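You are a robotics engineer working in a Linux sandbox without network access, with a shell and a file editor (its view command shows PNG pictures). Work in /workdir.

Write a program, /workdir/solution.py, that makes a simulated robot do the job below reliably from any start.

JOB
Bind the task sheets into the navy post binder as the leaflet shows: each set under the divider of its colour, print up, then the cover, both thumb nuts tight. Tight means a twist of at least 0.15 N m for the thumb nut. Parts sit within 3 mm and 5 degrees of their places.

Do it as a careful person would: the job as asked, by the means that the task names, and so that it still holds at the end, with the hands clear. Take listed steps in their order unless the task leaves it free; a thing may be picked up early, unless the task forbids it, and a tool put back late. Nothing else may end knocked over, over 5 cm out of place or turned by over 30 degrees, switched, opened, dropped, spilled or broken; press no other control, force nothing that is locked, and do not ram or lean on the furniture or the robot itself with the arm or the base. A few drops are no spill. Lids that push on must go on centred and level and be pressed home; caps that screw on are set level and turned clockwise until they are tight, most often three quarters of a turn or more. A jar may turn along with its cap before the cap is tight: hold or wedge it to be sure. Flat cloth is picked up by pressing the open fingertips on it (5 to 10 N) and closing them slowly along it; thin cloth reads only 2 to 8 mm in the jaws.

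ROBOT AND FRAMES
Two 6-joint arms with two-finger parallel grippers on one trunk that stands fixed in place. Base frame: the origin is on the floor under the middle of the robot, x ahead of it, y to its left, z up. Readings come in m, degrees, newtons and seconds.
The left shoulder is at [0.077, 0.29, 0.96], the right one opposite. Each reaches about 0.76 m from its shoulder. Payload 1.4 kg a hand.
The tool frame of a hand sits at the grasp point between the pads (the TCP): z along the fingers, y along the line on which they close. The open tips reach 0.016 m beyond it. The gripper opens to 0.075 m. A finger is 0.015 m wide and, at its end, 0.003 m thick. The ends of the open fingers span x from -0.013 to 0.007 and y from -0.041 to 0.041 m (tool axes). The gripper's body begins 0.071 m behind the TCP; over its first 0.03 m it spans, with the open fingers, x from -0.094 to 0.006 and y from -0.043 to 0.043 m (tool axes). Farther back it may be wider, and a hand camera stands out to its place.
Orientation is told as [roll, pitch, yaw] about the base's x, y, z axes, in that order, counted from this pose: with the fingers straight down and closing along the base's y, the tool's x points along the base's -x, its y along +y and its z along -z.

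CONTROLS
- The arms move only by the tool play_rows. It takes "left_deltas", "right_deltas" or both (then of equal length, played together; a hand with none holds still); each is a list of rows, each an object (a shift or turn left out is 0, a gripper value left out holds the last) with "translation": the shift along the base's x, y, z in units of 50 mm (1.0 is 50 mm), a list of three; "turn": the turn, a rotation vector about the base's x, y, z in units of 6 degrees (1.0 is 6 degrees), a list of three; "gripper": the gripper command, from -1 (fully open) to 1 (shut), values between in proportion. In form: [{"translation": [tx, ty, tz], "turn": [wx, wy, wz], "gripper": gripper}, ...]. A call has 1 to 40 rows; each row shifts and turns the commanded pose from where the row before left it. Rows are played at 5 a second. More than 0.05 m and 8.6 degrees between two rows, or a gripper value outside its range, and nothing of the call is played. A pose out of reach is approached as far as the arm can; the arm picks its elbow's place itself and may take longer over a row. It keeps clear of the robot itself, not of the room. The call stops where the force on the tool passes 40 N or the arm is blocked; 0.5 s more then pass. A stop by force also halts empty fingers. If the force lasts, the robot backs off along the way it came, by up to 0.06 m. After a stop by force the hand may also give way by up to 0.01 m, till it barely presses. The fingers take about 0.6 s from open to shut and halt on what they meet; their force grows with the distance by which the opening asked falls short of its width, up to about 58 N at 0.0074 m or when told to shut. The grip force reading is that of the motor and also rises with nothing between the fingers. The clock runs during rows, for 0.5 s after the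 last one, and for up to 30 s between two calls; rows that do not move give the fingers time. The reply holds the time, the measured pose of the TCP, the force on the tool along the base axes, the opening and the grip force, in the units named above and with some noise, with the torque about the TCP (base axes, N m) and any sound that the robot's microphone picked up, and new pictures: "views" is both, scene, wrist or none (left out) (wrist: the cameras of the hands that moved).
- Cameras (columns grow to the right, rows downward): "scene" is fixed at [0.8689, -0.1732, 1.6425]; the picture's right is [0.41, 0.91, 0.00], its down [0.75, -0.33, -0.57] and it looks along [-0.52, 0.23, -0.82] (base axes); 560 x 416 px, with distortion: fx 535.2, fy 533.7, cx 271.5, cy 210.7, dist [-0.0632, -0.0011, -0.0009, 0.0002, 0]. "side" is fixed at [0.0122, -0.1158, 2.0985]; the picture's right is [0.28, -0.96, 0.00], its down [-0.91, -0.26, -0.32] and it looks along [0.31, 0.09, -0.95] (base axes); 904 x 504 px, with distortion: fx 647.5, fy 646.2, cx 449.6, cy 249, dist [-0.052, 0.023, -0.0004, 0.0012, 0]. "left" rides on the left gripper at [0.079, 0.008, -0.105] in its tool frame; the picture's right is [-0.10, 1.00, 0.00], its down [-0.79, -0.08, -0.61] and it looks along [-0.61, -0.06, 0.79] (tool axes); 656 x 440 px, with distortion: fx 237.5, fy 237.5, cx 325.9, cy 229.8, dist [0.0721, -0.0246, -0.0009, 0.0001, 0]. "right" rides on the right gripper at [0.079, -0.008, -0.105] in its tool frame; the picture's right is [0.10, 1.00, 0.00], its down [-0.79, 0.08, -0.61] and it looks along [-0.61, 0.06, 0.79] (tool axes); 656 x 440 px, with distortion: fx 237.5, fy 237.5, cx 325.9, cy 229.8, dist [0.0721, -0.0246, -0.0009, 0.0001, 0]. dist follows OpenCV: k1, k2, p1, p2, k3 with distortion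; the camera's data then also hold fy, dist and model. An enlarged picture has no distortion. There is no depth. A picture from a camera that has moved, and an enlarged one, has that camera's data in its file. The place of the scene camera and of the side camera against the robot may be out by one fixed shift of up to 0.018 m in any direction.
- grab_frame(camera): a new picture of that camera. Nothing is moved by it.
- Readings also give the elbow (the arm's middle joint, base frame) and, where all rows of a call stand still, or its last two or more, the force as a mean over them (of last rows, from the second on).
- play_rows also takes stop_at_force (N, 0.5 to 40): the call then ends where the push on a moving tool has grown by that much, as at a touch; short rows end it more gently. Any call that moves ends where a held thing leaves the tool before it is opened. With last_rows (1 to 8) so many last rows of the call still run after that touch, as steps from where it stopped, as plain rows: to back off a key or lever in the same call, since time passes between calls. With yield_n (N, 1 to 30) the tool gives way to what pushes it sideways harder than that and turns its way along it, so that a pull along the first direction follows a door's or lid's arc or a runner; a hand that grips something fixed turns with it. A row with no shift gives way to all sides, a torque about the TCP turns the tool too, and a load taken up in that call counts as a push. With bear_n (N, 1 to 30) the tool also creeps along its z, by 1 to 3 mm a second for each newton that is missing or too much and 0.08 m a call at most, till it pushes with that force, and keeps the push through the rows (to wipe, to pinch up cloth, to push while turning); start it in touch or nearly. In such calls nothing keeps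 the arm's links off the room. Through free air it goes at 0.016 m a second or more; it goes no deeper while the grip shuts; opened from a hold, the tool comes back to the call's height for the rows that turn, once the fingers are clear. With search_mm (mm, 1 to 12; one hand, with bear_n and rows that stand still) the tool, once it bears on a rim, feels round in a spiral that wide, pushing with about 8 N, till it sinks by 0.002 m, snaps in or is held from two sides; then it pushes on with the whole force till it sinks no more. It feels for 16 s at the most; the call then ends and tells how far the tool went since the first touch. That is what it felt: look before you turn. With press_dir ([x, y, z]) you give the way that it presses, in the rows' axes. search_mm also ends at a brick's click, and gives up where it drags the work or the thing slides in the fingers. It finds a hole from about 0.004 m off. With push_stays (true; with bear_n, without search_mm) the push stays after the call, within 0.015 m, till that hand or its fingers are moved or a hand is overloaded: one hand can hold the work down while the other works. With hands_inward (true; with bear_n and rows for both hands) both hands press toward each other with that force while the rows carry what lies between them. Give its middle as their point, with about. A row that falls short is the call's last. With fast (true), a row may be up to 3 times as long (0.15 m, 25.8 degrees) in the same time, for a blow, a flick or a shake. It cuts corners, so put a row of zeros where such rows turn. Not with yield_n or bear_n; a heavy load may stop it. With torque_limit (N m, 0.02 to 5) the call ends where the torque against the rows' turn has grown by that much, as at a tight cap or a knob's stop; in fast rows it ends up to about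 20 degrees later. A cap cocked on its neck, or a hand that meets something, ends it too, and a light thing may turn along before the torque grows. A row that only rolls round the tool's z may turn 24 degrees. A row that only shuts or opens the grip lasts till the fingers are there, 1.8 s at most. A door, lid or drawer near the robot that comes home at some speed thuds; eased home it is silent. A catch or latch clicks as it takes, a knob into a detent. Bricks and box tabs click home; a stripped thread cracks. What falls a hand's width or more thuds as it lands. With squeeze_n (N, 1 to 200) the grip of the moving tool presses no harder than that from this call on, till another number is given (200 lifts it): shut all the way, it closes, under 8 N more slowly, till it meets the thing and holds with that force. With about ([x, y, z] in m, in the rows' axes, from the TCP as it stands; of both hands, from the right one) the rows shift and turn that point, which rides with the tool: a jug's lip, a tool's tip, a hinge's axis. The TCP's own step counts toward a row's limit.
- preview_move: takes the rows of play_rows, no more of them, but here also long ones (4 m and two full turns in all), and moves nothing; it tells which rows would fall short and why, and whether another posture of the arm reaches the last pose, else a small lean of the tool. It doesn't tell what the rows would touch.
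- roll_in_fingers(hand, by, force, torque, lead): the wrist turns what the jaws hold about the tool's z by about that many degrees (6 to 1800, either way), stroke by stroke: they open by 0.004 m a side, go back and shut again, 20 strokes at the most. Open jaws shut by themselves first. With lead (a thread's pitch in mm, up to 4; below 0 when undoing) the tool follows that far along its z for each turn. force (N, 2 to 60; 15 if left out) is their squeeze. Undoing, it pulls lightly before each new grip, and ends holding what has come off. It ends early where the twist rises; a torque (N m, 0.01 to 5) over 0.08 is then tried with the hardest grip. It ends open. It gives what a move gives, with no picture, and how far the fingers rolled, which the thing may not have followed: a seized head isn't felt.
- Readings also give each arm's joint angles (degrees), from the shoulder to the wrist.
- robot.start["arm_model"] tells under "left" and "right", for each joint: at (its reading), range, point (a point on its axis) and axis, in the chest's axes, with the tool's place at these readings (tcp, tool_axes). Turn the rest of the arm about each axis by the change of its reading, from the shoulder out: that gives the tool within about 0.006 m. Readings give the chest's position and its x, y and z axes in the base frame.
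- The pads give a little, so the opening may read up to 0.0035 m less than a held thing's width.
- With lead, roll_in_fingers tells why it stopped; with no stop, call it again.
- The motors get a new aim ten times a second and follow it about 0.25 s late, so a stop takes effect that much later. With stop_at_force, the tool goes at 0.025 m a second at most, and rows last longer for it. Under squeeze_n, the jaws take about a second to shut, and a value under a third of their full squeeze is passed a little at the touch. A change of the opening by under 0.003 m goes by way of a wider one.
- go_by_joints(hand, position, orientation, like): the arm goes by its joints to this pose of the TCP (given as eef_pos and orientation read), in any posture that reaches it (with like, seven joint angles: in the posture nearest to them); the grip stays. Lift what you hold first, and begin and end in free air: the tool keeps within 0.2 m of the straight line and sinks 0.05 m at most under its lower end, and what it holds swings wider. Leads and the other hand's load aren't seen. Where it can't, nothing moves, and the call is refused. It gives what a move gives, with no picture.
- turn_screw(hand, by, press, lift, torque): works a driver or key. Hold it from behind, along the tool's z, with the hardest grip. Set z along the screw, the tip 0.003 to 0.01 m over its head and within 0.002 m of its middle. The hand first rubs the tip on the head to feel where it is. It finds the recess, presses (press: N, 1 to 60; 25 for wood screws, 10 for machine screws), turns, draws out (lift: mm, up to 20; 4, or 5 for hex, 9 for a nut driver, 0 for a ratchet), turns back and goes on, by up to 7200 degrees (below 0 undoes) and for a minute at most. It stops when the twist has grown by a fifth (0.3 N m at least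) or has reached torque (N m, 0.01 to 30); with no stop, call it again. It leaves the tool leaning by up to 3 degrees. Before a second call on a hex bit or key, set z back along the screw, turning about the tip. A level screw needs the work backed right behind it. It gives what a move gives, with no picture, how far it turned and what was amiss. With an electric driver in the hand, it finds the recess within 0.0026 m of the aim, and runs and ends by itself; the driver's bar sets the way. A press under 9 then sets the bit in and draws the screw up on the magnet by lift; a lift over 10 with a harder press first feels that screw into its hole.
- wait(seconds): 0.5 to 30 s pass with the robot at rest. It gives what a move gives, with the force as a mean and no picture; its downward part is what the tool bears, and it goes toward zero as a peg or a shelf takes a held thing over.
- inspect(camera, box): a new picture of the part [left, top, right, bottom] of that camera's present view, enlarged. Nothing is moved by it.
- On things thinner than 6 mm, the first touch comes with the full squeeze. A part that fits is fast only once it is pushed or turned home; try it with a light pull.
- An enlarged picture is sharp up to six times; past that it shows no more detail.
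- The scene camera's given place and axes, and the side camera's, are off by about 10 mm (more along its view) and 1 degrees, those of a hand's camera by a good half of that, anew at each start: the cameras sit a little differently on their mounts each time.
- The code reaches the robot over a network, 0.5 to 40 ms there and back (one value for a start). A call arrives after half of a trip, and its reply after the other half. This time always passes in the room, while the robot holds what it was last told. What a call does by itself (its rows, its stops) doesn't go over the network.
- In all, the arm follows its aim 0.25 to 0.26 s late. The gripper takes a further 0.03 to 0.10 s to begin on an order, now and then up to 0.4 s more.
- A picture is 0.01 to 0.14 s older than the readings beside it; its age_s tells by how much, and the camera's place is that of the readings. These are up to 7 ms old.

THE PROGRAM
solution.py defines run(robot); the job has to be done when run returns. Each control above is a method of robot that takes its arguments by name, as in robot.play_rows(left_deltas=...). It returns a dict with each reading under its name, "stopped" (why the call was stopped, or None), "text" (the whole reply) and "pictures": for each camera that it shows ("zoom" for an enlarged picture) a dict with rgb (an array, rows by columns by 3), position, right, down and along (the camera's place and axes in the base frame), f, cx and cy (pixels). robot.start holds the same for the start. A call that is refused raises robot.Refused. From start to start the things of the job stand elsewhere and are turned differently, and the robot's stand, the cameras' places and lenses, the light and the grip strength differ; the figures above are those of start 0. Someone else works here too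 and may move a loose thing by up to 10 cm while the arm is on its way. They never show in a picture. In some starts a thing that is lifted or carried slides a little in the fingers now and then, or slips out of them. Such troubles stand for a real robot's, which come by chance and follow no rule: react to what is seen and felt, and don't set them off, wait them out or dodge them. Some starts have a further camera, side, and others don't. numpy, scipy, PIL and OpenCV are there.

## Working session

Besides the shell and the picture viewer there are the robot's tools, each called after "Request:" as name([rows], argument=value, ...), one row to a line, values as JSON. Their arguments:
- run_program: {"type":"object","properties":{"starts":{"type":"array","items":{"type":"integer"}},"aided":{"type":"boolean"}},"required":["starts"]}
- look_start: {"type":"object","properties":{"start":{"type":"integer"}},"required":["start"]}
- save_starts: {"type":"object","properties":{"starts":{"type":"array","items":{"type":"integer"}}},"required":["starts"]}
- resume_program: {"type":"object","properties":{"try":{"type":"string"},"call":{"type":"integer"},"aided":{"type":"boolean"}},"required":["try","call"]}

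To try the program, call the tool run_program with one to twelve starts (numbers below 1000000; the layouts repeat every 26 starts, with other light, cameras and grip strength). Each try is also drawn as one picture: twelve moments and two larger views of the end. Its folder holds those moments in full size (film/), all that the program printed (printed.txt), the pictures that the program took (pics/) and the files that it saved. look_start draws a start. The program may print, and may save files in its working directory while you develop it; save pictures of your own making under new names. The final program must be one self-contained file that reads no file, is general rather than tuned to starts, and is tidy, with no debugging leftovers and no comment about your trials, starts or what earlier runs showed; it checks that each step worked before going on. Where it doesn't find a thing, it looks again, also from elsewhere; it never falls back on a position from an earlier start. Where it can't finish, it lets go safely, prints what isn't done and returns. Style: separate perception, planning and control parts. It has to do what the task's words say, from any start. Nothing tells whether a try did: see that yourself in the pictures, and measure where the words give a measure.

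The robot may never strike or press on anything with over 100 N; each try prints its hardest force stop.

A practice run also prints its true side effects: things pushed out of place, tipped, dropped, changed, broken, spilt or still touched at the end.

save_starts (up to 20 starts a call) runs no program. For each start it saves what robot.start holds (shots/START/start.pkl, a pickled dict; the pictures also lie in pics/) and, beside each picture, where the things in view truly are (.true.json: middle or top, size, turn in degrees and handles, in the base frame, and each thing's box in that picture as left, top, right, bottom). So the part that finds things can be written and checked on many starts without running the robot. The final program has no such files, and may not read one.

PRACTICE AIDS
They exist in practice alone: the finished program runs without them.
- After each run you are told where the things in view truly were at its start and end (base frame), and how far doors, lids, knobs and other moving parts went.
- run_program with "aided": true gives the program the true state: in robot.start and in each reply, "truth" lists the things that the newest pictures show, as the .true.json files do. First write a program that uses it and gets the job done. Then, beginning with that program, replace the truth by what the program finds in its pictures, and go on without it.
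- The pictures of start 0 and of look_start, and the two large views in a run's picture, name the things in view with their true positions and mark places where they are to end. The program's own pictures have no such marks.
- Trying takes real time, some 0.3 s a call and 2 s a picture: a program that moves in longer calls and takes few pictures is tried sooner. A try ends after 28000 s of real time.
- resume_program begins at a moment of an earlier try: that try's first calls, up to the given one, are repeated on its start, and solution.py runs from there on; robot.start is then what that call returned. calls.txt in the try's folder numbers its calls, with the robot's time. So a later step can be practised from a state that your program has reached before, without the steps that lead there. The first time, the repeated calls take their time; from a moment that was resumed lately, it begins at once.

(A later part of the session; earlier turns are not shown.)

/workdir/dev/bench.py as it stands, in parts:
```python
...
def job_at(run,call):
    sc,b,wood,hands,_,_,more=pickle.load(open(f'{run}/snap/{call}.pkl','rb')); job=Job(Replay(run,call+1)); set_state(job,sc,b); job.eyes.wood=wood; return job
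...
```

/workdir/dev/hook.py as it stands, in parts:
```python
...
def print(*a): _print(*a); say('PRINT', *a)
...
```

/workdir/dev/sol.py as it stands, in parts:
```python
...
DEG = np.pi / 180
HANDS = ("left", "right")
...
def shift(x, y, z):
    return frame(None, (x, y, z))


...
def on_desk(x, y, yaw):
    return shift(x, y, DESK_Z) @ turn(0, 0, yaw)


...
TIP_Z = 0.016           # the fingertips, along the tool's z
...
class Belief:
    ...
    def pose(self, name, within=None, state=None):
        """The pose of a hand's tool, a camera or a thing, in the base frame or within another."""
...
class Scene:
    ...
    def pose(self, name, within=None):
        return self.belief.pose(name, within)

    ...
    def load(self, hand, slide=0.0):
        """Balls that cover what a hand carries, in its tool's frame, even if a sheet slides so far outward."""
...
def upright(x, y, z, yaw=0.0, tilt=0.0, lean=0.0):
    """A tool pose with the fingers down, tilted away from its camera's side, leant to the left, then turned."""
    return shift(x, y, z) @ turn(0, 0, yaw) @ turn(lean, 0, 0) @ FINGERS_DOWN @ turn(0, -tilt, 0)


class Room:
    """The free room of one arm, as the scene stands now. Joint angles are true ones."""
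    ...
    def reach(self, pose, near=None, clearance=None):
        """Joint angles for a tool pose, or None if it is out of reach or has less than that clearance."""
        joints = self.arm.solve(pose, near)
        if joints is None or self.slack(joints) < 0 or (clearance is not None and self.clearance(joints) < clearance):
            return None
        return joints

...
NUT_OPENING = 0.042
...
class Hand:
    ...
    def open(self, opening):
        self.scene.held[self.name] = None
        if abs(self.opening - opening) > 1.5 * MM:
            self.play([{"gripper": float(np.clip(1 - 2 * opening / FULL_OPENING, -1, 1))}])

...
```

```bash
cd /workdir/dev; sed -n 243,281p src/45_eyes.py; grep -n "^def \|^[A-Z_, ]* = " src/55_task.py; awk '/^def nut_grasp/{f=1} f' src/55_task.py
```

```text
                ways.append((merit, fit))
        fit = max(ways, key=lambda pair: pair[0])[1]
        self.belief.place(sheet.name, camera @ fit.pose, spread(0.03, 10 * DEG))
        self.belief.observe(sheet.name, f"{hand} camera", fit.pose, fit.information)
        self.scene.fallen = [sheet]
        return True

    def nut_spots(self, camera, picture, near=None):
        """Where a picture shows what may be a nut that is not known yet."""
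        scene = self.scene
        spots = spot_nuts(picture, self.place_of(camera), self.screen(camera, ["binder"], -2 * MM),
                          ((scene.front - 0.03, -0.55), (scene.back + 0.015, 0.7)), near)
        known = [scene.pose(name)[:3, 3] for name in scene.nuts]
        apart = 0.02 if camera in HANDS else 0.045
        return [(score, point) for score, point in spots
                if score > 0.52 and all(np.linalg.norm((point - other)[:2]) > apart for other in known)]

    def find_nuts(self, hand, wide, tries=3, near=None):
        """Take up to so many close looks at what may be nuts. Notes those that are, and yields their names."""
        spots = self.nut_spots(hand, wide, near)
        if near is not None:
            spots.sort(key=lambda spot: 4 * min(0.06, np.linalg.norm((spot[1] - near)[:2])) - spot[0])
        for _, point in spots[:tries]:
            camera, screen = self.place_of(hand), self.screen(hand, ["binder", "sorter"])
            pictures = self.enlarge(hand, wide, point + grid(*[[-0.022, 0.022]] * 3)) or [wide]
            share, fit = fit_loose_nut(pictures, camera, screen, point, self.scene.support(point))
            if share > 0.7:
                names = (f"thumb nut {i}" for i in itertools.count(1))
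                name = next(name for name in names if name not in self.scene.nuts)
                self.belief.place(name, camera @ fit.pose, spread(0.015, (10 * DEG, 10 * DEG, 0)))
                self.belief.observe(name, f"{hand} camera", fit.pose, fit.information)
                self.scene.nuts.append(name)
                yield name

    def desk(self, hand, picture):
        middle = self.scene.pose("sorter")[0, 3]
        return desk_span(picture, self.place_of(hand), self.screen(hand, margin=0.012), middle)


1:SHEET_OPENING = 0.016
2:SHEET_PITCH = 8 * DEG      # the fore edge rides higher than the holes, for the gripper's body to clear the desk
5:def edge_grasp(sheet, hand, along, tilt, rolled=False, depth=0.006):
12:def edge_grasps(sheet, hand, depth=0.006):
18:def filing_grasp(sheet):
22:def sheet_exit(scene, hand):
43:def over_posts(height, back=0.0):
48:def filing_ease(room, binder, grasp=filing_grasp(SHEETS[0])):
59:def filing_room(scene, *without):
63:def binder_suits(scene):
71:def grasp_suits(scene, sheet):
78:def plate_gap(scene, middles):
87:def desk_steps(stops):
93:def binder_place(scene, *without):
107:def nut_in_the_way(scene):
116:def filing_space(scene):
124:def binder_way(scene):
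138:POST_OPENING = 0.026
141:def post_stroke(scene, way):
158:def allowed_hangs(sheet):
165:def stack_nudges(sheet):
173:def pushing_poses(scene, points):
184:def is_threaded(scene, sheet):
202:def hook(sheet, hand, grasp, dip):
212:def edge_pick(scene, sheet):
230:PINCH_CORNER = 0.005     # x of the fingertips' square corner, in the tool's frame
231:PINCH_SQUEEZE = 15       # N; a harder grip rides up out of the hole
232:SPINE_HEIGHT, OVERHANG = 0.047, 0.045
233:PROPPED_YAW = -78 * DEG  # a sheet that points this way has its spine toward the left hand
236:def face_up(pose):
241:def pinch_width(sheet):
245:def hole_pinch(sheet, post, way):
253:def prop_way(scene, sheet):
269:def pinch_stroke(scene, sheet, way):
281:HANDOVER_OPENING = 0.034
284:def meeting(scene, sheet, giver, grasps):
302:def waiting_pose(scene):
312:def laying_pose(scene, hand):
326:def taker_grasps(sheet, hand):
332:NUT_OPENING = 0.042
333:STROKE_OPENING = 0.035
334:NUT_APPROACH = 0.05
335:STROKE_TILT = np.arctan(ROLL_AXIS_X / WRIST_Z)     # the wrist stands still over the nut while the hand turns
338:def nut_grasp(yaw, tilt=0.0):
343:def nut_ease(room, pose):
353:def fit_to_screw(grasp):
358:def nut_pick(scene, name):
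377:def nut_stop(scene, hand, name):
409:def nut_on_post(post, height):
414:def nut_stroke(scene, name, nut, grasp, longest):
def nut_grasp(yaw, tilt=0.0):
    """The tool's pose in a nut's frame, with the fingertips a little past the middle of its wheel."""
    return upright(0, 0, (NUT_HEIGHT - NUT_WHEEL) / 2, yaw, tilt) @ shift(0, 0, 0.0035 - TIP_Z)


def nut_ease(room, pose):
    """Below zero if a hand cannot come down to a tool pose at a nut and shut there."""
    tips = min(room.hand_clearance(pose, opening) for opening in (NUT_OPENING, 2 * NUT_RADIUS)) / 0.002
    path = room.visit([shift(0, 0, 0.006) @ pose, pose @ shift(0, 0, -NUT_APPROACH)]) if tips > -0.6 else None
    if path is None:
        return -1.0
    path = np.linspace(*path, 4)
    return min(1.0, tips, (room.clearance(path).min() - 0.001) / 0.005, room.slack(path).min() / (8 * DEG))


def fit_to_screw(grasp):
    """Whether a nut that is held so can be set on a post in view of the hand's camera."""
    return grasp[2, 2] < -0.8 and grasp[2, 0] < 0.15 and abs(grasp[2, 1]) < 0.2


def nut_pick(scene, name):
    """The hand that is to take a nut and its grasp, or None."""
    nut, picks = scene.pose(name), []
    for hand in HANDS:
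        room = Room(scene, hand, without=[name], opening=NUT_OPENING, alone=True)
        for yaw, tilt in grid(np.arange(0, 360, 15) * DEG, np.array([0, 15, 30, 45, 60, 75, -20, -40, -60]) * DEG):
            pose = nut @ nut_grasp(yaw, tilt)
            if pose[2, 2] > -0.65 or abs(pose[2, 1]) > 0.4:
                continue
            short = np.clip(0.002 - room.hand_clearance(pose, NUT_OPENING), 0, 0.003)
            grasp = nut_grasp(yaw, tilt) @ shift(0, 0, -short)
            if (ease := nut_ease(room, nut @ grasp)) > -0.6:
                direct = hand == "left" and fit_to_screw(grasp) and ease > 0
                handy = STROKE_TILT if hand == "left" else 30 * DEG
                awkward = 2 * abs(tilt - handy) + 3 * abs(pose[2, 1]) + 0.1 * abs(yaw_of(pose @ FINGERS_DOWN))
                picks.append((ease + 4 * min(ease, 0) + 2 * direct - awkward - 150 * short + scene.whim(), hand, grasp))
    return max(picks, key=lambda pick: pick[0])[1:] if picks else None


def nut_stop(scene, hand, name):
    """A free place to let a carried nut go, so that it comes to stand where the left hand can take it squarely."""
    room, grasp = Room(scene, hand, opening=NUT_OPENING, empty=True, alone=True), scene.pose(hand, name)
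    left = Room(scene, "left", opening=NUT_OPENING, empty=True, alone=True)
    around = grid([-0.018, 0, 0.018], [-0.018, 0, 0.018], [0.004])
    tilt = np.arcsin(-grasp[2, 0])
    slant = np.clip(tilt - np.clip(tilt, 0, 25 * DEG), -25 * DEG, 25 * DEG)
    slanted = shift(0, 0, 0.8 * NUT_HUB * abs(slant)) @ turn(*slant * grasp[:3, 1])
    solids, stops = scene.solids(without=["desk"]), []
    places = grid(scene.front + np.geomspace(0.02, 0.15, 8), np.arange(-0.09, 0.25, 0.03))
    if scene.bound < len(SHEETS):
        taken = filing_space(scene)[:, :2]
        places = grid(np.arange(scene.front + 0.06, scene.back - 0.05, 0.03), np.arange(0, 0.55, 0.03))
        places = [place for place in places if np.linalg.norm(taken - place, axis=1).min() > 0.05]
    for x, y in places:
        foot = np.array([x, y, scene.support([x, y, 0])])
        if (foot[2] > DESK_Z + 0.01 or any(scene.support(foot + offset) != foot[2] for offset in around)
                or min(box_distance(foot + around, *solid).min() for solid in solids) < 0.002):
            continue
        lies = shift(*foot) @ shift(0, 0, NUT_HEIGHT / 2)
        onward = max(nut_ease(left, lies @ nut_grasp(yaw * DEG, STROKE_TILT)) for yaw in (-60, -20, 20))
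        for yaw in np.arange(-20, 101, 30) * DEG * (1 if hand == "right" else -1) if onward > 0 else ():
            place = lies @ turn(0, 0, yaw - yaw_of(grasp @ FINGERS_DOWN)) @ slanted
            ease = min(onward, nut_ease(room, place @ grasp))
            if ease > 0:
                far = np.linalg.norm(foot - scene.pose(name)[:3, 3])
                stops.append((ease + min(x - scene.front, 0.06) / 0.05 - 30 * (foot[2] - DESK_Z) - far / 2, place))
    if not stops:
        raise Trouble("there is no place to set a nut down")
    return max(stops, key=lambda stop: stop[0])[1]


def nut_on_post(post, height):
    """A nut's pose in the binder's frame, with its foot so high over a post's tip."""
    return shift(*POSTS[post]) @ shift(0, 0, POST_TOP + NUT_HEIGHT / 2 + height)


def nut_stroke(scene, name, nut, grasp, longest):
    """Angles about a nut's axis, falling, through which the left hand can turn it."""
    room = Room(scene, "left", without=("binder", "desk", name), opening=NUT_OPENING, empty=True)
    angles = np.arange(180, -180, -10) * DEG - yaw_of(nut @ grasp @ FINGERS_DOWN)
    for clearance in (0.012, 0.003):
        runs, joints = [[]], None
        for angle in angles:
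            joints = room.reach(nut @ turn(0, 0, angle) @ grasp, joints, clearance)
            if joints is None:
                runs.append([])
            else:
                runs[-1].append(angle)
        run = max(runs, key=len)
        if len(run) > 10:
            break
    if len(run) < 5:
        raise Trouble("the left hand has no room to turn the thumb nut")
    spare = max(0, len(run) - 1 - round(longest / (10 * DEG)))
    return run[spare // 2:len(run) - (spare + 1) // 2]
```

```bash
cd /workdir/dev; cat src/50_plan.py; ls ../runs/044_start203/pics | awk -F_ '$1>=398 && $1<=440' | head -30
```

```text
# =============================================================================================
# Planning
# =============================================================================================

JOINT_MARGIN = np.array([4, 4, 14, 4, 12, 4]) * DEG
TRANSIT_CLEARANCE = 20 * MM
ARM_GAP = 15 * MM       # the arms keep this much farther from each other than from things
SHEET_SLIDE = 25 * MM   # so far a sheet may slide out of the fingers before that is seen


def upright(x, y, z, yaw=0.0, tilt=0.0, lean=0.0):
    """A tool pose with the fingers down, tilted away from its camera's side, leant to the left, then turned."""
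    return shift(x, y, z) @ turn(0, 0, yaw) @ turn(lean, 0, 0) @ FINGERS_DOWN @ turn(0, -tilt, 0)


class Room:
    """The free room of one arm, as the scene stands now. Joint angles are true ones."""

    def __init__(self, scene, hand, without=(), opening=None, empty=False, alone=False):
        self.arm = scene.belief.arms[hand]
        self.here = scene.belief.true_joints(hand)
        self.error = self.here - scene.belief.joints[hand]
        self.opening = scene.belief.opening[hand] if opening is None else opening
        self.load = None if empty else scene.load(hand, SHEET_SLIDE)
        self.solids = scene.solids(without)
        self.other = None if alone else scene.balls(OTHER[hand])
        self.front, self.back, self.margin = scene.front, scene.back, JOINT_MARGIN

    def slack(self, joints):
        return self.arm.slack(joints - self.error, self.margin)

    def clearance(self, joints):
        centres, radii = arm_balls(self.arm, joints, self.opening, self.load)
        gap = np.min([(box_distance(centres, pose, box) - radii).min(-1) for pose, box in self.solids], 0)
        if self.other is not None:
            gap = np.minimum(gap, ball_gap(centres, radii, *self.other) - ARM_GAP)
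        if self.load is not None:
            load = centres[..., -len(self.load):, :]
            apart = np.linalg.norm(load[..., None, :] - centres[..., None, :6, :], axis=-1)
            over_desk = load[..., 0].mean(-1) - self.front - 0.01
            gap = np.minimum(gap, np.minimum((apart - radii[:6]).min((-1, -2)), over_desk))
        return gap

    def reach(self, pose, near=None, clearance=None):
        """Joint angles for a tool pose, or None if it is out of reach or has less than that clearance."""
        joints = self.arm.solve(pose, near)
        if joints is None or self.slack(joints) < 0 or (clearance is not None and self.clearance(joints) < clearance):
            return None
        return joints

    def hand_clearance(self, pose, opening):
        balls = hand_balls(opening)
        return min((box_distance(move(pose, balls[:, :3]), *solid) - balls[:, 3]).min() for solid in self.solids)

    def visit(self, poses, near=None, partly=False):
        """Joint angles for poses that lie near each other; None, or those of the first ones, if one is out of reach."""
        path = []
        for pose in poses:
            near = self.reach(pose, near)
            if near is None:
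                return np.array(path) if partly else None
            path.append(near)

    def ease(self, poses):
        """From 1 up if the arm is at ease at all these poses in the air, below zero if one cannot be had."""
        path = self.visit(poses)
        if path is None:
            return -1.0
        return min(self.slack(path).min() / (12 * DEG), (self.clearance(path).min() - 0.015) / 0.025)

    def extent(self, poses, clearance, near=None):
        """How many of a run of poses the arm gets through, and from 0 to 1 how far it keeps from its limits."""
        path = self.visit(poses, near, partly=True)
        count = int(np.argmax(np.r_[self.clearance(path) < clearance, True])) if len(path) else 0
        return count, min(1.0, self.slack(path[:count]).min() / (10 * DEG)) if count else 0.0

    def line(self, poses, near=None, clearance=None):
        """Joint angles along straight ways through poses, or None."""
        path = [self.reach(poses[0], near)]
        for start, end in zip(poses, poses[1:]):
            step = to_step(inverse(start) @ end)
            count = int(max(np.linalg.norm(step[:3]) / 0.012, np.linalg.norm(step[3:]) / (5 * DEG))) + 1
            for i in range(1, count + 1):
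                if path[-1] is not None:
                    path.append(self.reach(between(start, end, i / count), path[-1]))
        if path[-1] is None or (clearance is not None and self.clearance(np.array(path)).min() < clearance):
            return None

    def route(self, goal):
        """A way through free air to the goal's joint angles: straight if it can be, else by random trees."""
        ends = np.array([self.here, goal])
        at_ends, slack = self.clearance(ends) - 2 * MM, min(0.0, self.slack(ends).min() - 1e-3)

        def free(a, b):
            steps = np.linspace(a, b, int(np.abs(b - a).max() / (2 * DEG)) + 2)
            for part in (steps[::-4], steps):
                eased = (at_ends + 0.06 * np.linalg.norm(part[:, None] - ends, axis=2)).min(1)
                if (self.clearance(part) < np.minimum(wanted, eased)).any():
                    return False
            return self.slack(b) >= slack

        for wanted in (TRANSIT_CLEARANCE, TRANSIT_CLEARANCE / 2):
            path = ends if free(*ends) else tree_search(ends, free)
            if path is not None:
                return path if self.load is None else self.lowered(path, free)
        raise Trouble("no free way for the arm")

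    def lowered(self, path, free):
        """Bend a way so that the load keeps low and over the middle of the desk."""
        def price(joints):
            load = (self.arm.forward(joints) @ np.r_[self.load[:, :3].mean(0), 1])[..., :3]
            return (0.15 + load[..., 2] - DESK_Z + 1.5 * np.abs(load[..., 0] - (self.front + self.back) / 2)
                    + 12 * np.maximum(0, 2 * TRANSIT_CLEARANCE - self.clearance(joints)))

        path = np.vstack([np.linspace(a, b, int(np.abs(b - a).max() / (25 * DEG)) + 2)[:-1]
                          for a, b in zip(path, path[1:])] + [path[-1]])
        prices, rng = price(path), np.random.default_rng(0)
        for sigma, i in itertools.product(np.geomspace(9, 3, 10) * DEG, range(1, len(path) - 1)):
            smooth = (2 * path[i] + path[i - 1] + path[i + 1]) / 4
            tries = np.vstack([path[i]] + [base + sigma * rng.normal(size=(20, 6)) for base in (smooth, path[i])])
            own = price(tries)
            costs = sum(np.linalg.norm(tries - path[j], axis=1) ** 1.5 * (own + prices[j]) for j in (i - 1, i + 1))
            for k in np.argsort(costs)[:3]:
                if k == 0 or (free(path[i - 1], tries[k]) and free(tries[k], path[i + 1])):
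                    path[i], prices[i] = tries[k], own[k]
                    break
        return path


def tree_search(ends, free):
    """Grow a random tree from each end. Returns a way if they meet, else None."""
    rng = np.random.default_rng(0)
    trees = [[(ends[0], None)], [(ends[1], None)]]
    for attempt in range(1500):
        aim = ends[0] + rng.random() * (ends[1] - ends[0]) + rng.normal(size=6) * rng.uniform(8, 35) * DEG
        own, other = trees[attempt % 2], trees[1 - attempt % 2]
        parent = min(own, key=lambda node: np.linalg.norm(node[0] - aim))
        step = aim - parent[0]
        joints = parent[0] + step * min(1.0, 25 * DEG / np.linalg.norm(step))
        if not free(parent[0], joints):
            continue
        own.append((joints, parent))
        partner = min(other, key=lambda node: np.linalg.norm(node[0] - joints))
        if free(joints, partner[0]):
            path = branch(own[-1])[::-1] + branch(partner)
            return shortened(path if attempt % 2 == 0 else path[::-1], free)
    return None


def ball_gap(centres, radii, other_centres, other_radii):
    squares = (np.square(centres).sum(-1)[..., None] + np.square(other_centres).sum(-1)
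               - 2 * centres @ other_centres.T)
    return (np.sqrt(np.maximum(squares, 0)) - radii[:, None] - other_radii).min((-1, -2))


def branch(node):
    return [node[0]] + (branch(node[1]) if node[1] else [])


def shortened(path, free):
    for _ in range(2):
        points = [a + (b - a) * share for a, b in zip(path, path[1:]) for share in (0, 0.5)] + [path[-1]]
        path, at = [points[0]], 0
        while at < len(points) - 1:
            at = next((i for i in range(len(points) - 1, at + 1, -1) if free(points[at], points[i])), at + 1)
            path.append(points[at])


GAZE = unit(np.array([0.0, -0.32, 1.0]))     # in a hand camera's frame: clear of the fingers


def viewpoints(scene, hand, point, distance=0.27, yaws=(0, -25, 25, -50, 50, -75, 75), tilts=(0, 12, 24, 36)):
    """Joint angles, the likeliest first, at which a hand's camera has a point in view above the fingers."""
    room = Room(scene, hand)
    in_tool = move(scene.pose(f"{hand} camera", hand), distance * GAZE)
    ways = itertools.product(yaws, tilts)
    for yaw, tilt in sorted(ways, key=lambda way: abs(way[0] - yaws[0]) + 2 * way[1] + 50 * scene.whim()):
        joints = room.reach(upright(*point, yaw * DEG, tilt * DEG) @ shift(*-in_tool), clearance=TRANSIT_CLEARANCE)
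        if joints is not None:
            yield joints


404_left.json
404_left.png
410_left.json
410_left.png
416_left.json
416_left.png
420_scene.json
420_scene.png
421_side.json
421_side.png
423_right.json
423_right.png
424_zoom.json
424_zoom.png
427_right.json
427_right.png
428_zoom.json
428_zoom.png
430_right.json
430_right.png
431_zoom.json
431_zoom.png
435_right.json
435_right.png
436_zoom.json
436_zoom.png
```

```bash
cd /workdir/runs/044_start203/pics; ls | awk -F_ '$1>=436' | head -14 | tr '\n' ' '; python3 - <<'EOF'
import cv2,numpy as np,glob
fs=['435_right.png','436_zoom.png']+sorted(f for f in glob.glob('44[0-6]_*.png'))[:2]
print(fs)
ims=[cv2.resize(cv2.imread(f),(560,376)) for f in fs]
while len(ims)<4: ims.append(ims[-1])
cv2.imwrite('/workdir/out/a.jpg',np.vstack([np.hstack(ims[:2]),np.hstack(ims[2:])]))
EOF
cd /workdir/dev; grep -n "def fit_loose_nut" -A24 src/40_search.py; grep -n "^FULL_OPENING\|^TIP_Z\|^FINGERS_DOWN\|^WRIST_Z\|^ROLL_AXIS_X" src/*.py; grep -n "def hand_balls" -A26 src/10_kin.py; grep -n "def solids" -A26 src/20_est.py; grep -n "def support" -A12 src/20_est.py
```

```text
436_zoom.json 436_zoom.png 441_right.json 441_right.png 442_zoom.json 442_zoom.png 445_scene.json 445_scene.png 446_side.json 446_side.png 448_left.json 448_left.png 451_right.json 451_right.png ['435_right.png', '436_zoom.png', '441_right.png', '442_zoom.png']
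208:def fit_loose_nut(pictures, camera, screen, point, floor):
209-    """The best fit of a nut, in any of the ways in which it may lie, whose bore or middle shows at a point."""
210-    postures = [(np.eye(4), NUT_HEIGHT / 2, 0.0), (turn(np.pi, 0, 0), NUT_HEIGHT / 2, 0.04)]
211-    for tilt, count, height in ((17, 4, 0.009), (41, 12, 0.010)):
212-        postures += [(turn(0, 0, 2 * np.pi * i / count) @ turn(0, tilt * DEG, 0), height, 0.04) for i in range(count)]
213-    eye, spot, fits = camera[:3, 3], point + [0, 0, NUT_HEIGHT / 2], []
214-    for posture, height, handicap in postures:
215-        axis = posture[:3, 2] * np.sign(posture[2, 2])
216-        offset = axis * NUT_HEIGHT / 2 * np.clip(2 * axis @ unit(eye - spot) - 0.4, 0.2, 1)
217-        middle = eye + (spot - eye) * (floor + height + offset[2] - eye[2]) / (spot[2] - eye[2]) - offset
218-        fit = fit_shape(pictures, nut_shape, inverse(camera) @ shift(*middle) @ posture,
219-                        np.diag(spread(4 * MM, (6 * DEG, 6 * DEG, 0)) ** 2), screen)
220-        bore_shows = fit.count > 60 and abs(unit(inverse(fit.pose)[:3, 3])[2]) > 0.3
221-        fits.append((fit.share * bore_shows - handicap, fit))
222-    return max(fits, key=lambda pair: pair[0])
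223-
224-
225-def desk_span(picture, camera, screen, middle):
226-    """x of the near and of the far end of the bare desk on either side of a given x; None where it is not seen."""
227-    xs, ys = np.arange(0.1, 0.8, 0.005), np.arange(-0.04, 0.54, 0.005)
228-    colours, seen, known = from_above(picture, camera, xs, ys, DESK_Z)
229-    known &= ~screen.hides(seen.reshape(-1, 3)).reshape(known.shape)
230-    other = (known & (picture.likeness(colours, TINTS["wood"]) < 0.3)).astype(np.float32)
231-    near = xs[(xs < middle - 0.04) & (other.sum(1) > 0.5 * known.sum(1) + 5)]
232-    far = xs[(xs > middle + 0.04) & (cv2.blur(other, (17, 9)) > 0.55).any(1)]
src/10_kin.py:5:FINGERS_DOWN = frame(np.diag([-1.0, 1.0, -1.0]))
src/10_kin.py:7:FULL_OPENING = 0.075
src/10_kin.py:8:TIP_Z = 0.016           # the fingertips, along the tool's z
src/10_kin.py:9:ROLL_AXIS_X = -0.044    # the last joint's axis, along the tool's x
src/10_kin.py:10:WRIST_Z = -0.185        # where the last two axes meet, along the tool's z
96:def hand_balls(opening):
97-    """Balls (x, y, z, radius) that cover the gripper, in the tool's frame; the camera is apart."""
98-    balls = [(ROLL_AXIS_X, 0, z, 0.031) for z in (-0.115, -0.14, -0.165, -0.19)]
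99-    balls += [(x, y, -0.086, 0.015) for x in (-0.082, -0.057, -0.032, -0.007) for y in (-0.031, 0, 0.031)]
100-    for side in (-1, 1):
101-        for z, thickness, width in ((0.014, 0.004, 0.014), (0.005, 0.006, 0.021), (-0.005, 0.010, 0.028),
102-                                    (-0.017, 0.015, 0.036), (-0.032, 0.021, 0.046), (-0.048, 0.028, 0.06),
103-                                    (-0.062, 0.032, 0.085)):
104-            radius = thickness / 2
105-            for x in np.linspace(0.005 - radius, min(0.005 - radius, 0.005 - width + radius), 3):
106-                balls.append((x, side * (opening / 2 + radius), z, radius))
107-    return np.array(balls)
108-
109-
110-CAMERA_BALLS = np.array([(0.086, 0, -0.114, 0.022), (0.05, 0, -0.125, 0.012), (0.015, 0, -0.135, 0.012)])
111-
112-
113-def sheet_balls(box, pose):
114-    points = grid(np.linspace(box[0][0], box[1][0], 8), np.linspace(box[0][1], box[1][1], 10), [0.0])
115-    return np.c_[move(pose, points), np.full(len(points), 3 * MM)]
116-
117-
118-def arm_balls(arm, joints, opening, load=None, camera=True):
119-    """Centres and radii of balls that cover an arm, and a load given in its tool's frame."""
120-    tool, points, axes = arm.chain(joints)
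121-    local = np.vstack([hand_balls(opening)] + [CAMERA_BALLS] * camera + ([] if load is None else [load]))
122-    centres = local[:, :3] @ np.swapaxes(tool[..., :3, :3], -1, -2) + tool[..., None, :3, 3]
206:    def solids(self, without=()):
207-        """Poses and boxes of the furniture and of the things that no hand carries."""
208-        room = [("desk", np.eye(4), [[0.1, -1, 0], [1.5, 1.5, DESK_Z]]), ("room", np.eye(4), TRUNK),
209-                ("room", shift(self.back, 0, DESK_Z) @ turn(0, LEAFLET_LEAN, 0), [[0, -1, 0], [0.1, 1.5, 0.2]]),
210-                ("room", np.eye(4), [[self.back + 0.05, -1, 0], [1.5, 1.5, LEAFLET_TOP]]),
211-                ("room", np.eye(4), [[self.back, -1, 0], [1.5, self.clutter, CLUTTER_TOP]])]
212-        if not self.knows("sorter"):
213-            room.append(("room", np.eye(4), [[0.25, -0.4, 0], [1.5, 0.3, 0.93]]))
214-        names = ["sorter", "binder"] + [sheet.name for sheet in self.filed + self.fallen] + self.nuts
215-        names = [name for name in names if self.knows(name) and name not in (*without, *self.held.values())]
216-        return ([(pose, np.array(box, float)) for name, pose, box in room if name not in without]
217-                + [(self.pose(name), box) for name in names for box in self.boxes(name)])
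218-
219-    def load(self, hand, slide=0.0):
220-        """Balls that cover what a hand carries, in its tool's frame, even if a sheet slides so far outward."""
221-        name = self.held[hand]
222-        if name is None:
223-            return None
224-        if name in self.nuts:
225-            return np.array([np.r_[self.pose(name, hand)[:3, 3], NUT_RADIUS]])
226-        growth = np.outer([0, slide] if hand == "left" else [-slide, 0], [1, 0, 0])
227-        return sheet_balls(self.boxes(name)[0] + growth, self.pose(name, hand))
228-
229-    def balls(self, hand, camera=True, load=True):
230-        belief = self.belief
231-        return arm_balls(belief.arms[hand], belief.true_joints(hand), belief.opening[hand],
232-                         self.load(hand) if load else None, camera)
186:    def support(self, point):
187-        """The height of the level surface under a point."""
188-        for name in ("binder", "sorter"):
189-            if self.knows(name):
190-                low, high = self.boxes(name)[0]
191-                local = move(inverse(self.pose(name)), point)
192-                if ((low < local) & (local < high))[:2].all():
193-                    return DESK_Z + high[2]
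194-        return DESK_Z
195-
196-    def boxes(self, name):
197-        """The boxes that make up a thing, in its own frame."""
198-        if name == "sorter":
```

View /workdir/out/a.jpg

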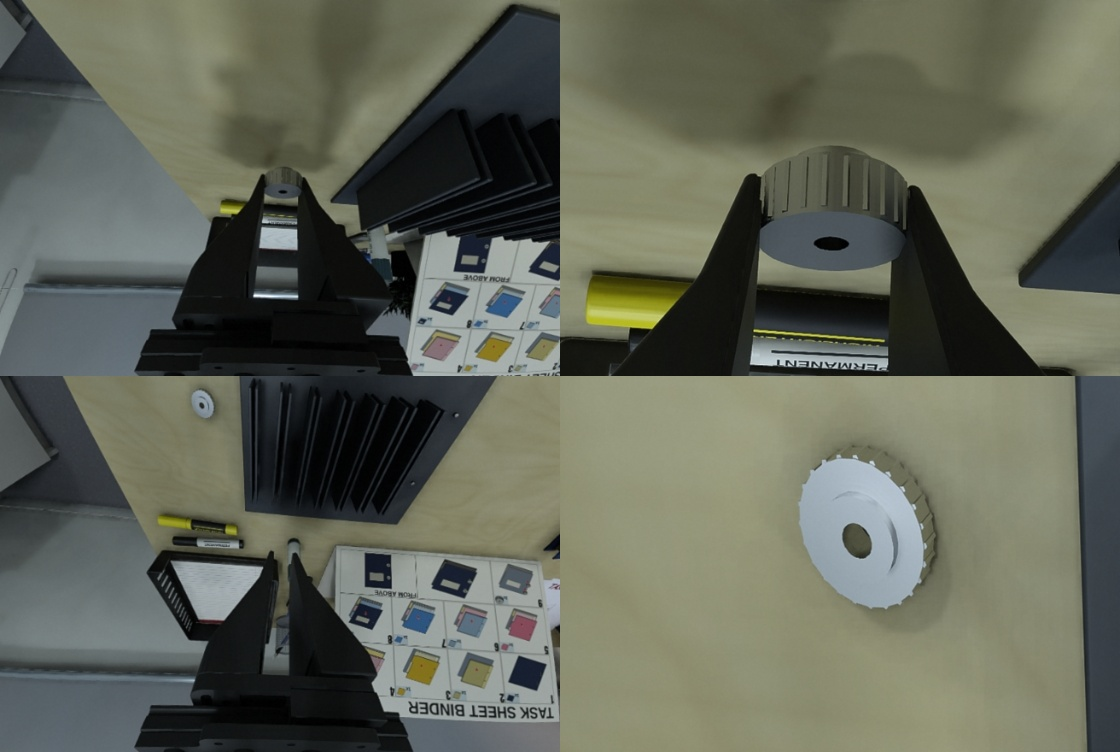

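```bash
cd /workdir/dev; export OMP_NUM_THREADS=1 OPENBLAS_NUM_THREADS=1; cat bench.py | head -30; cat > t40.py <<'EOF'
from bench import *
import time
job=job_at('044_start203',434); scene=job.scene
print(scene.front, scene.back, scene.pose('sorter')[:2,3], scene.pose('binder')[:2,3])
def tool(x,y,yaw,t,h=0.0125): return on_desk(x,y,yaw*DEG)@upright(0,0,h,0,t*DEG)@shift(0,0,0.0035-TIP_Z)
for hand in HANDS:
    room=Room(scene,hand,opening=NUT_OPENING,empty=True,alone=True,without=scene.nuts)
    for x in (0.34,0.40,0.46,0.52):
        for y in ((-0.5,-0.42,0.0,0.08) if hand=='right' else (0,0.08,0.16,0.52,0.6)):
            out=[]
            for yaw in range(-180,180,30):
                ok=[room.reach(tool(x,y,yaw,t),clearance=0.001) is not None for t in range(-45,41,5)]
                ts=[t for t,o in zip(range(-45,41,5),ok) if o]
                if len(ts)>=14: out.append(f'{yaw}:{ts[0]}..{ts[-1]}' + ('' if len(ts)==(ts[-1]-ts[0])//5+1 else '*'))
            print(hand,x,y,' '.join(out))
EOF
time python3 t40.py
```

```text
from dbg import *
import os, re
import functools
@functools.cache
def pic_files(run):
    calls=[int(l.split()[0]) for l in open(f'{run}/calls.txt') if 'grab_frame' in l or 'inspect' in l]
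    files=sorted((f for f in glob.glob(f'{run}/pics/*.png') if not os.path.basename(f).startswith('000_')),key=lambda f:int(os.path.basename(f).split('_')[0]))
    return dict(zip(calls,files))
def pic_data(run,n):
    f=pic_files(run)[n]; d=json.load(open(f[:-4]+'.json')); d['rgb']=cv2.imread(f)[...,::-1].copy(); return f.split('_')[-1][:-4],d
class Replay:
    """Hands out the recorded pictures, from call n on."""
    def __init__(s,run,n=1,start=None): s.run=run; s.n=n; s.start=start or pickle.load(open(f'{run}/snap/start.pkl','rb'))
    def _next(s,**a): k,d=pic_data(s.run,s.n); s.n+=1; return {'pictures':{k:d}}
    grab_frame=inspect=_next
    class Refused(Exception): pass
def set_state(job,sc,b):
    job.belief.__dict__.update({k:v for k,v in b.items() if k!='arms'}); job.scene.__dict__.update({k:v for k,v in sc.items() if k!='belief'}); job.scene.filed=[s for s in SHEETS if s.name in sc['filed']]; job.scene.fallen=[s for s in SHEETS if s.name in sc.get('fallen',())]
_ss=set_state
def set_state(job,sc,b): _ss(job,sc,b); job.scene.slots=job.scene.slots or dict(zip(SHEET_NAMED,[3,0,1,6,5,2,4]))
def job_at(run,call):
    sc,b,wood,hands,_,_,more=pickle.load(open(f'{run}/snap/{call}.pkl','rb')); job=Job(Replay(run,call+1)); set_state(job,sc,b); job.eyes.wood=wood; return job
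def snaps(run,name): return [int(l.split()[0]) for l in open(f'{run}/log.txt') if l.strip().endswith('snap '+name)]
def runs(p): return sorted(glob.glob(f'/workdir/runs/{p}*'))Traceback (most recent call last):
  File "/workdir/dev/t40.py", line 3, in <module>
    job=job_at('044_start203',434); scene=job.scene
  File "/workdir/dev/bench.py", line 22, in job_at
    sc,b,wood,hands,_,_,more=pickle.load(open(f'{run}/snap/{call}.pkl','rb')); job=Job(Replay(run,call+1)); set_state(job,sc,b); job.eyes.wood=wood; return job
                                         ~~~~^^^^^^^^^^^^^^^^^^^^^^^^^^^^^^^
FileNotFoundError: [Errno 2] No such file or directory: '044_start203/snap/434.pkl'

real	0m1.011s
user	0m0.629s
sys	0m0.118s
```

```bash
cd /workdir/dev; export OMP_NUM_THREADS=1 OPENBLAS_NUM_THREADS=1; sed -i "s#job_at('044_start203',434)#job_at('/workdir/runs/044_start203',434)#" t40.py; time python3 t40.py; python3 - <<'EOF'
import pickle
s=pickle.load(open('/workdir/runs/044_start203/snap/start.pkl','rb'))
print([j['range'] for j in s['arm_model']['left']['joints']] if 'joints' in s['arm_model']['left'] else s['arm_model']['left'])
EOF
```

```text
0.3300000000000002 0.6500000000000005 [ 0.47 -0.21] [0.46 0.36]
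left 0.34 0 -150:-40..35 -120:-40..40 30:-45..40
left 0.34 0.08 -120:-45..40 -90:-35..40 -60:-25..40 -30:-25..40 0:-30..40 30:-45..40 60:-35..30
left 0.34 0.16 -120:-45..40 -90:-45..40 -60:-35..40 -30:-30..40 0:-25..40 30:-30..40 60:-25..40
left 0.34 0.52 -60:-45..40 -30:-45..40 0:-30..40 30:-25..40 60:-25..40 90:-35..40 120:-45..40
left 0.34 0.6 -60:-45..30 -30:-45..40 120:-40..40 150:-45..25
left 0.4 0 -150:-45..25 -120:-35..40 30:-25..40 60:-45..30
left 0.4 0.08 -120:-45..40 -90:-30..40 30:-30..40 60:-35..40
left 0.4 0.16 -120:-45..40 -90:-45..40 -60:-25..40
left 0.4 0.52 -60:-45..40 -30:-30..40 90:-30..40 120:-45..40
left 0.4 0.6 -60:-45..40 -30:-25..40 120:-35..40
left 0.46 0 60:-45..35
left 0.46 0.08 -120:-45..40 60:-35..40
left 0.46 0.16 -120:-45..40 -90:-35..40
left 0.46 0.52 -60:-35..40 120:-45..40
left 0.46 0.6 -60:-45..35
left 0.52 0 
left 0.52 0.08 -120:-40..35
left 0.52 0.16 -120:-45..35
left 0.52 0.52 120:-40..35
left 0.52 0.6 
right 0.34 -0.5 -120:-45..40 -90:-40..40 -60:-30..40 -30:-25..40 0:-30..40 30:-45..40 60:-45..40
right 0.34 -0.42 -120:-45..30 -90:-45..40 -60:-40..40 -30:-35..40 0:-35..40 30:-25..40 60:-25..40
right 0.34 0.0 -30:-40..40 120:-40..30 150:-40..35
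right 0.34 0.08 -30:-35..40 150:-40..40
right 0.4 -0.5 -120:-45..40 -90:-35..40 30:-35..40 60:-45..40
right 0.4 -0.42 -120:-45..30 -90:-45..30 -60:-30..40 -30:-25..40 0:-25..40
right 0.4 0.0 -30:-25..40 120:-35..30 150:-45..25
right 0.4 0.08 -60:-45..20 150:-45..25
right 0.46 -0.5 -120:-45..40 60:-45..40
right 0.46 -0.42 -120:-45..25 -90:-40..30
right 0.46 0.0 
right 0.46 0.08 
right 0.52 -0.5 -120:-45..35
right 0.52 -0.42 -120:-45..25
right 0.52 0.0 
right 0.52 0.08 
{'at': [47.77, 24.51, 0.0, 76.09, 79.09, 90.25, 47.52], 'range': [[-148.0, 173.0], [-88.0, 118.0], [0.0, 0.0], [2.0, 175.0], [-88.0, 88.0], [2.0, 178.0], [-118.0, 118.0]], 'point': [[0.06, 0.3, -0.0409], [0.0734, 0.2852, 0.0], [0.0734, 0.2852, 0.0], [0.147, 0.2041, 0.2402], [0.3163, 0.0176, 0.2541], [0.3431, -0.0119, 0.1803], [0.3168, 0.0173, 0.1448]], 'axis': [[0.0, 0.0, -1.0], [0.7405, 0.6721, 0.0], [0.0, 0.0, 0.0], [0.7405, 0.6721, 0.0], [0.7405, 0.6721, 0.0], [0.6721, -0.7405, 0.0055], [-0.0069, 0.0011, 1.0]], 'slides': [False, False, False, False, False, False, False], 'tcp': [0.2737, 0.0173, 0.0135], 'tool_axes': [[-1.0, 0.0043, -0.0069], [0.0043, 1.0, -0.0011], [0.0069, -0.0011, -1.0]]}
real	0m16.316s
user	0m16.030s
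sys	0m0.083s
```

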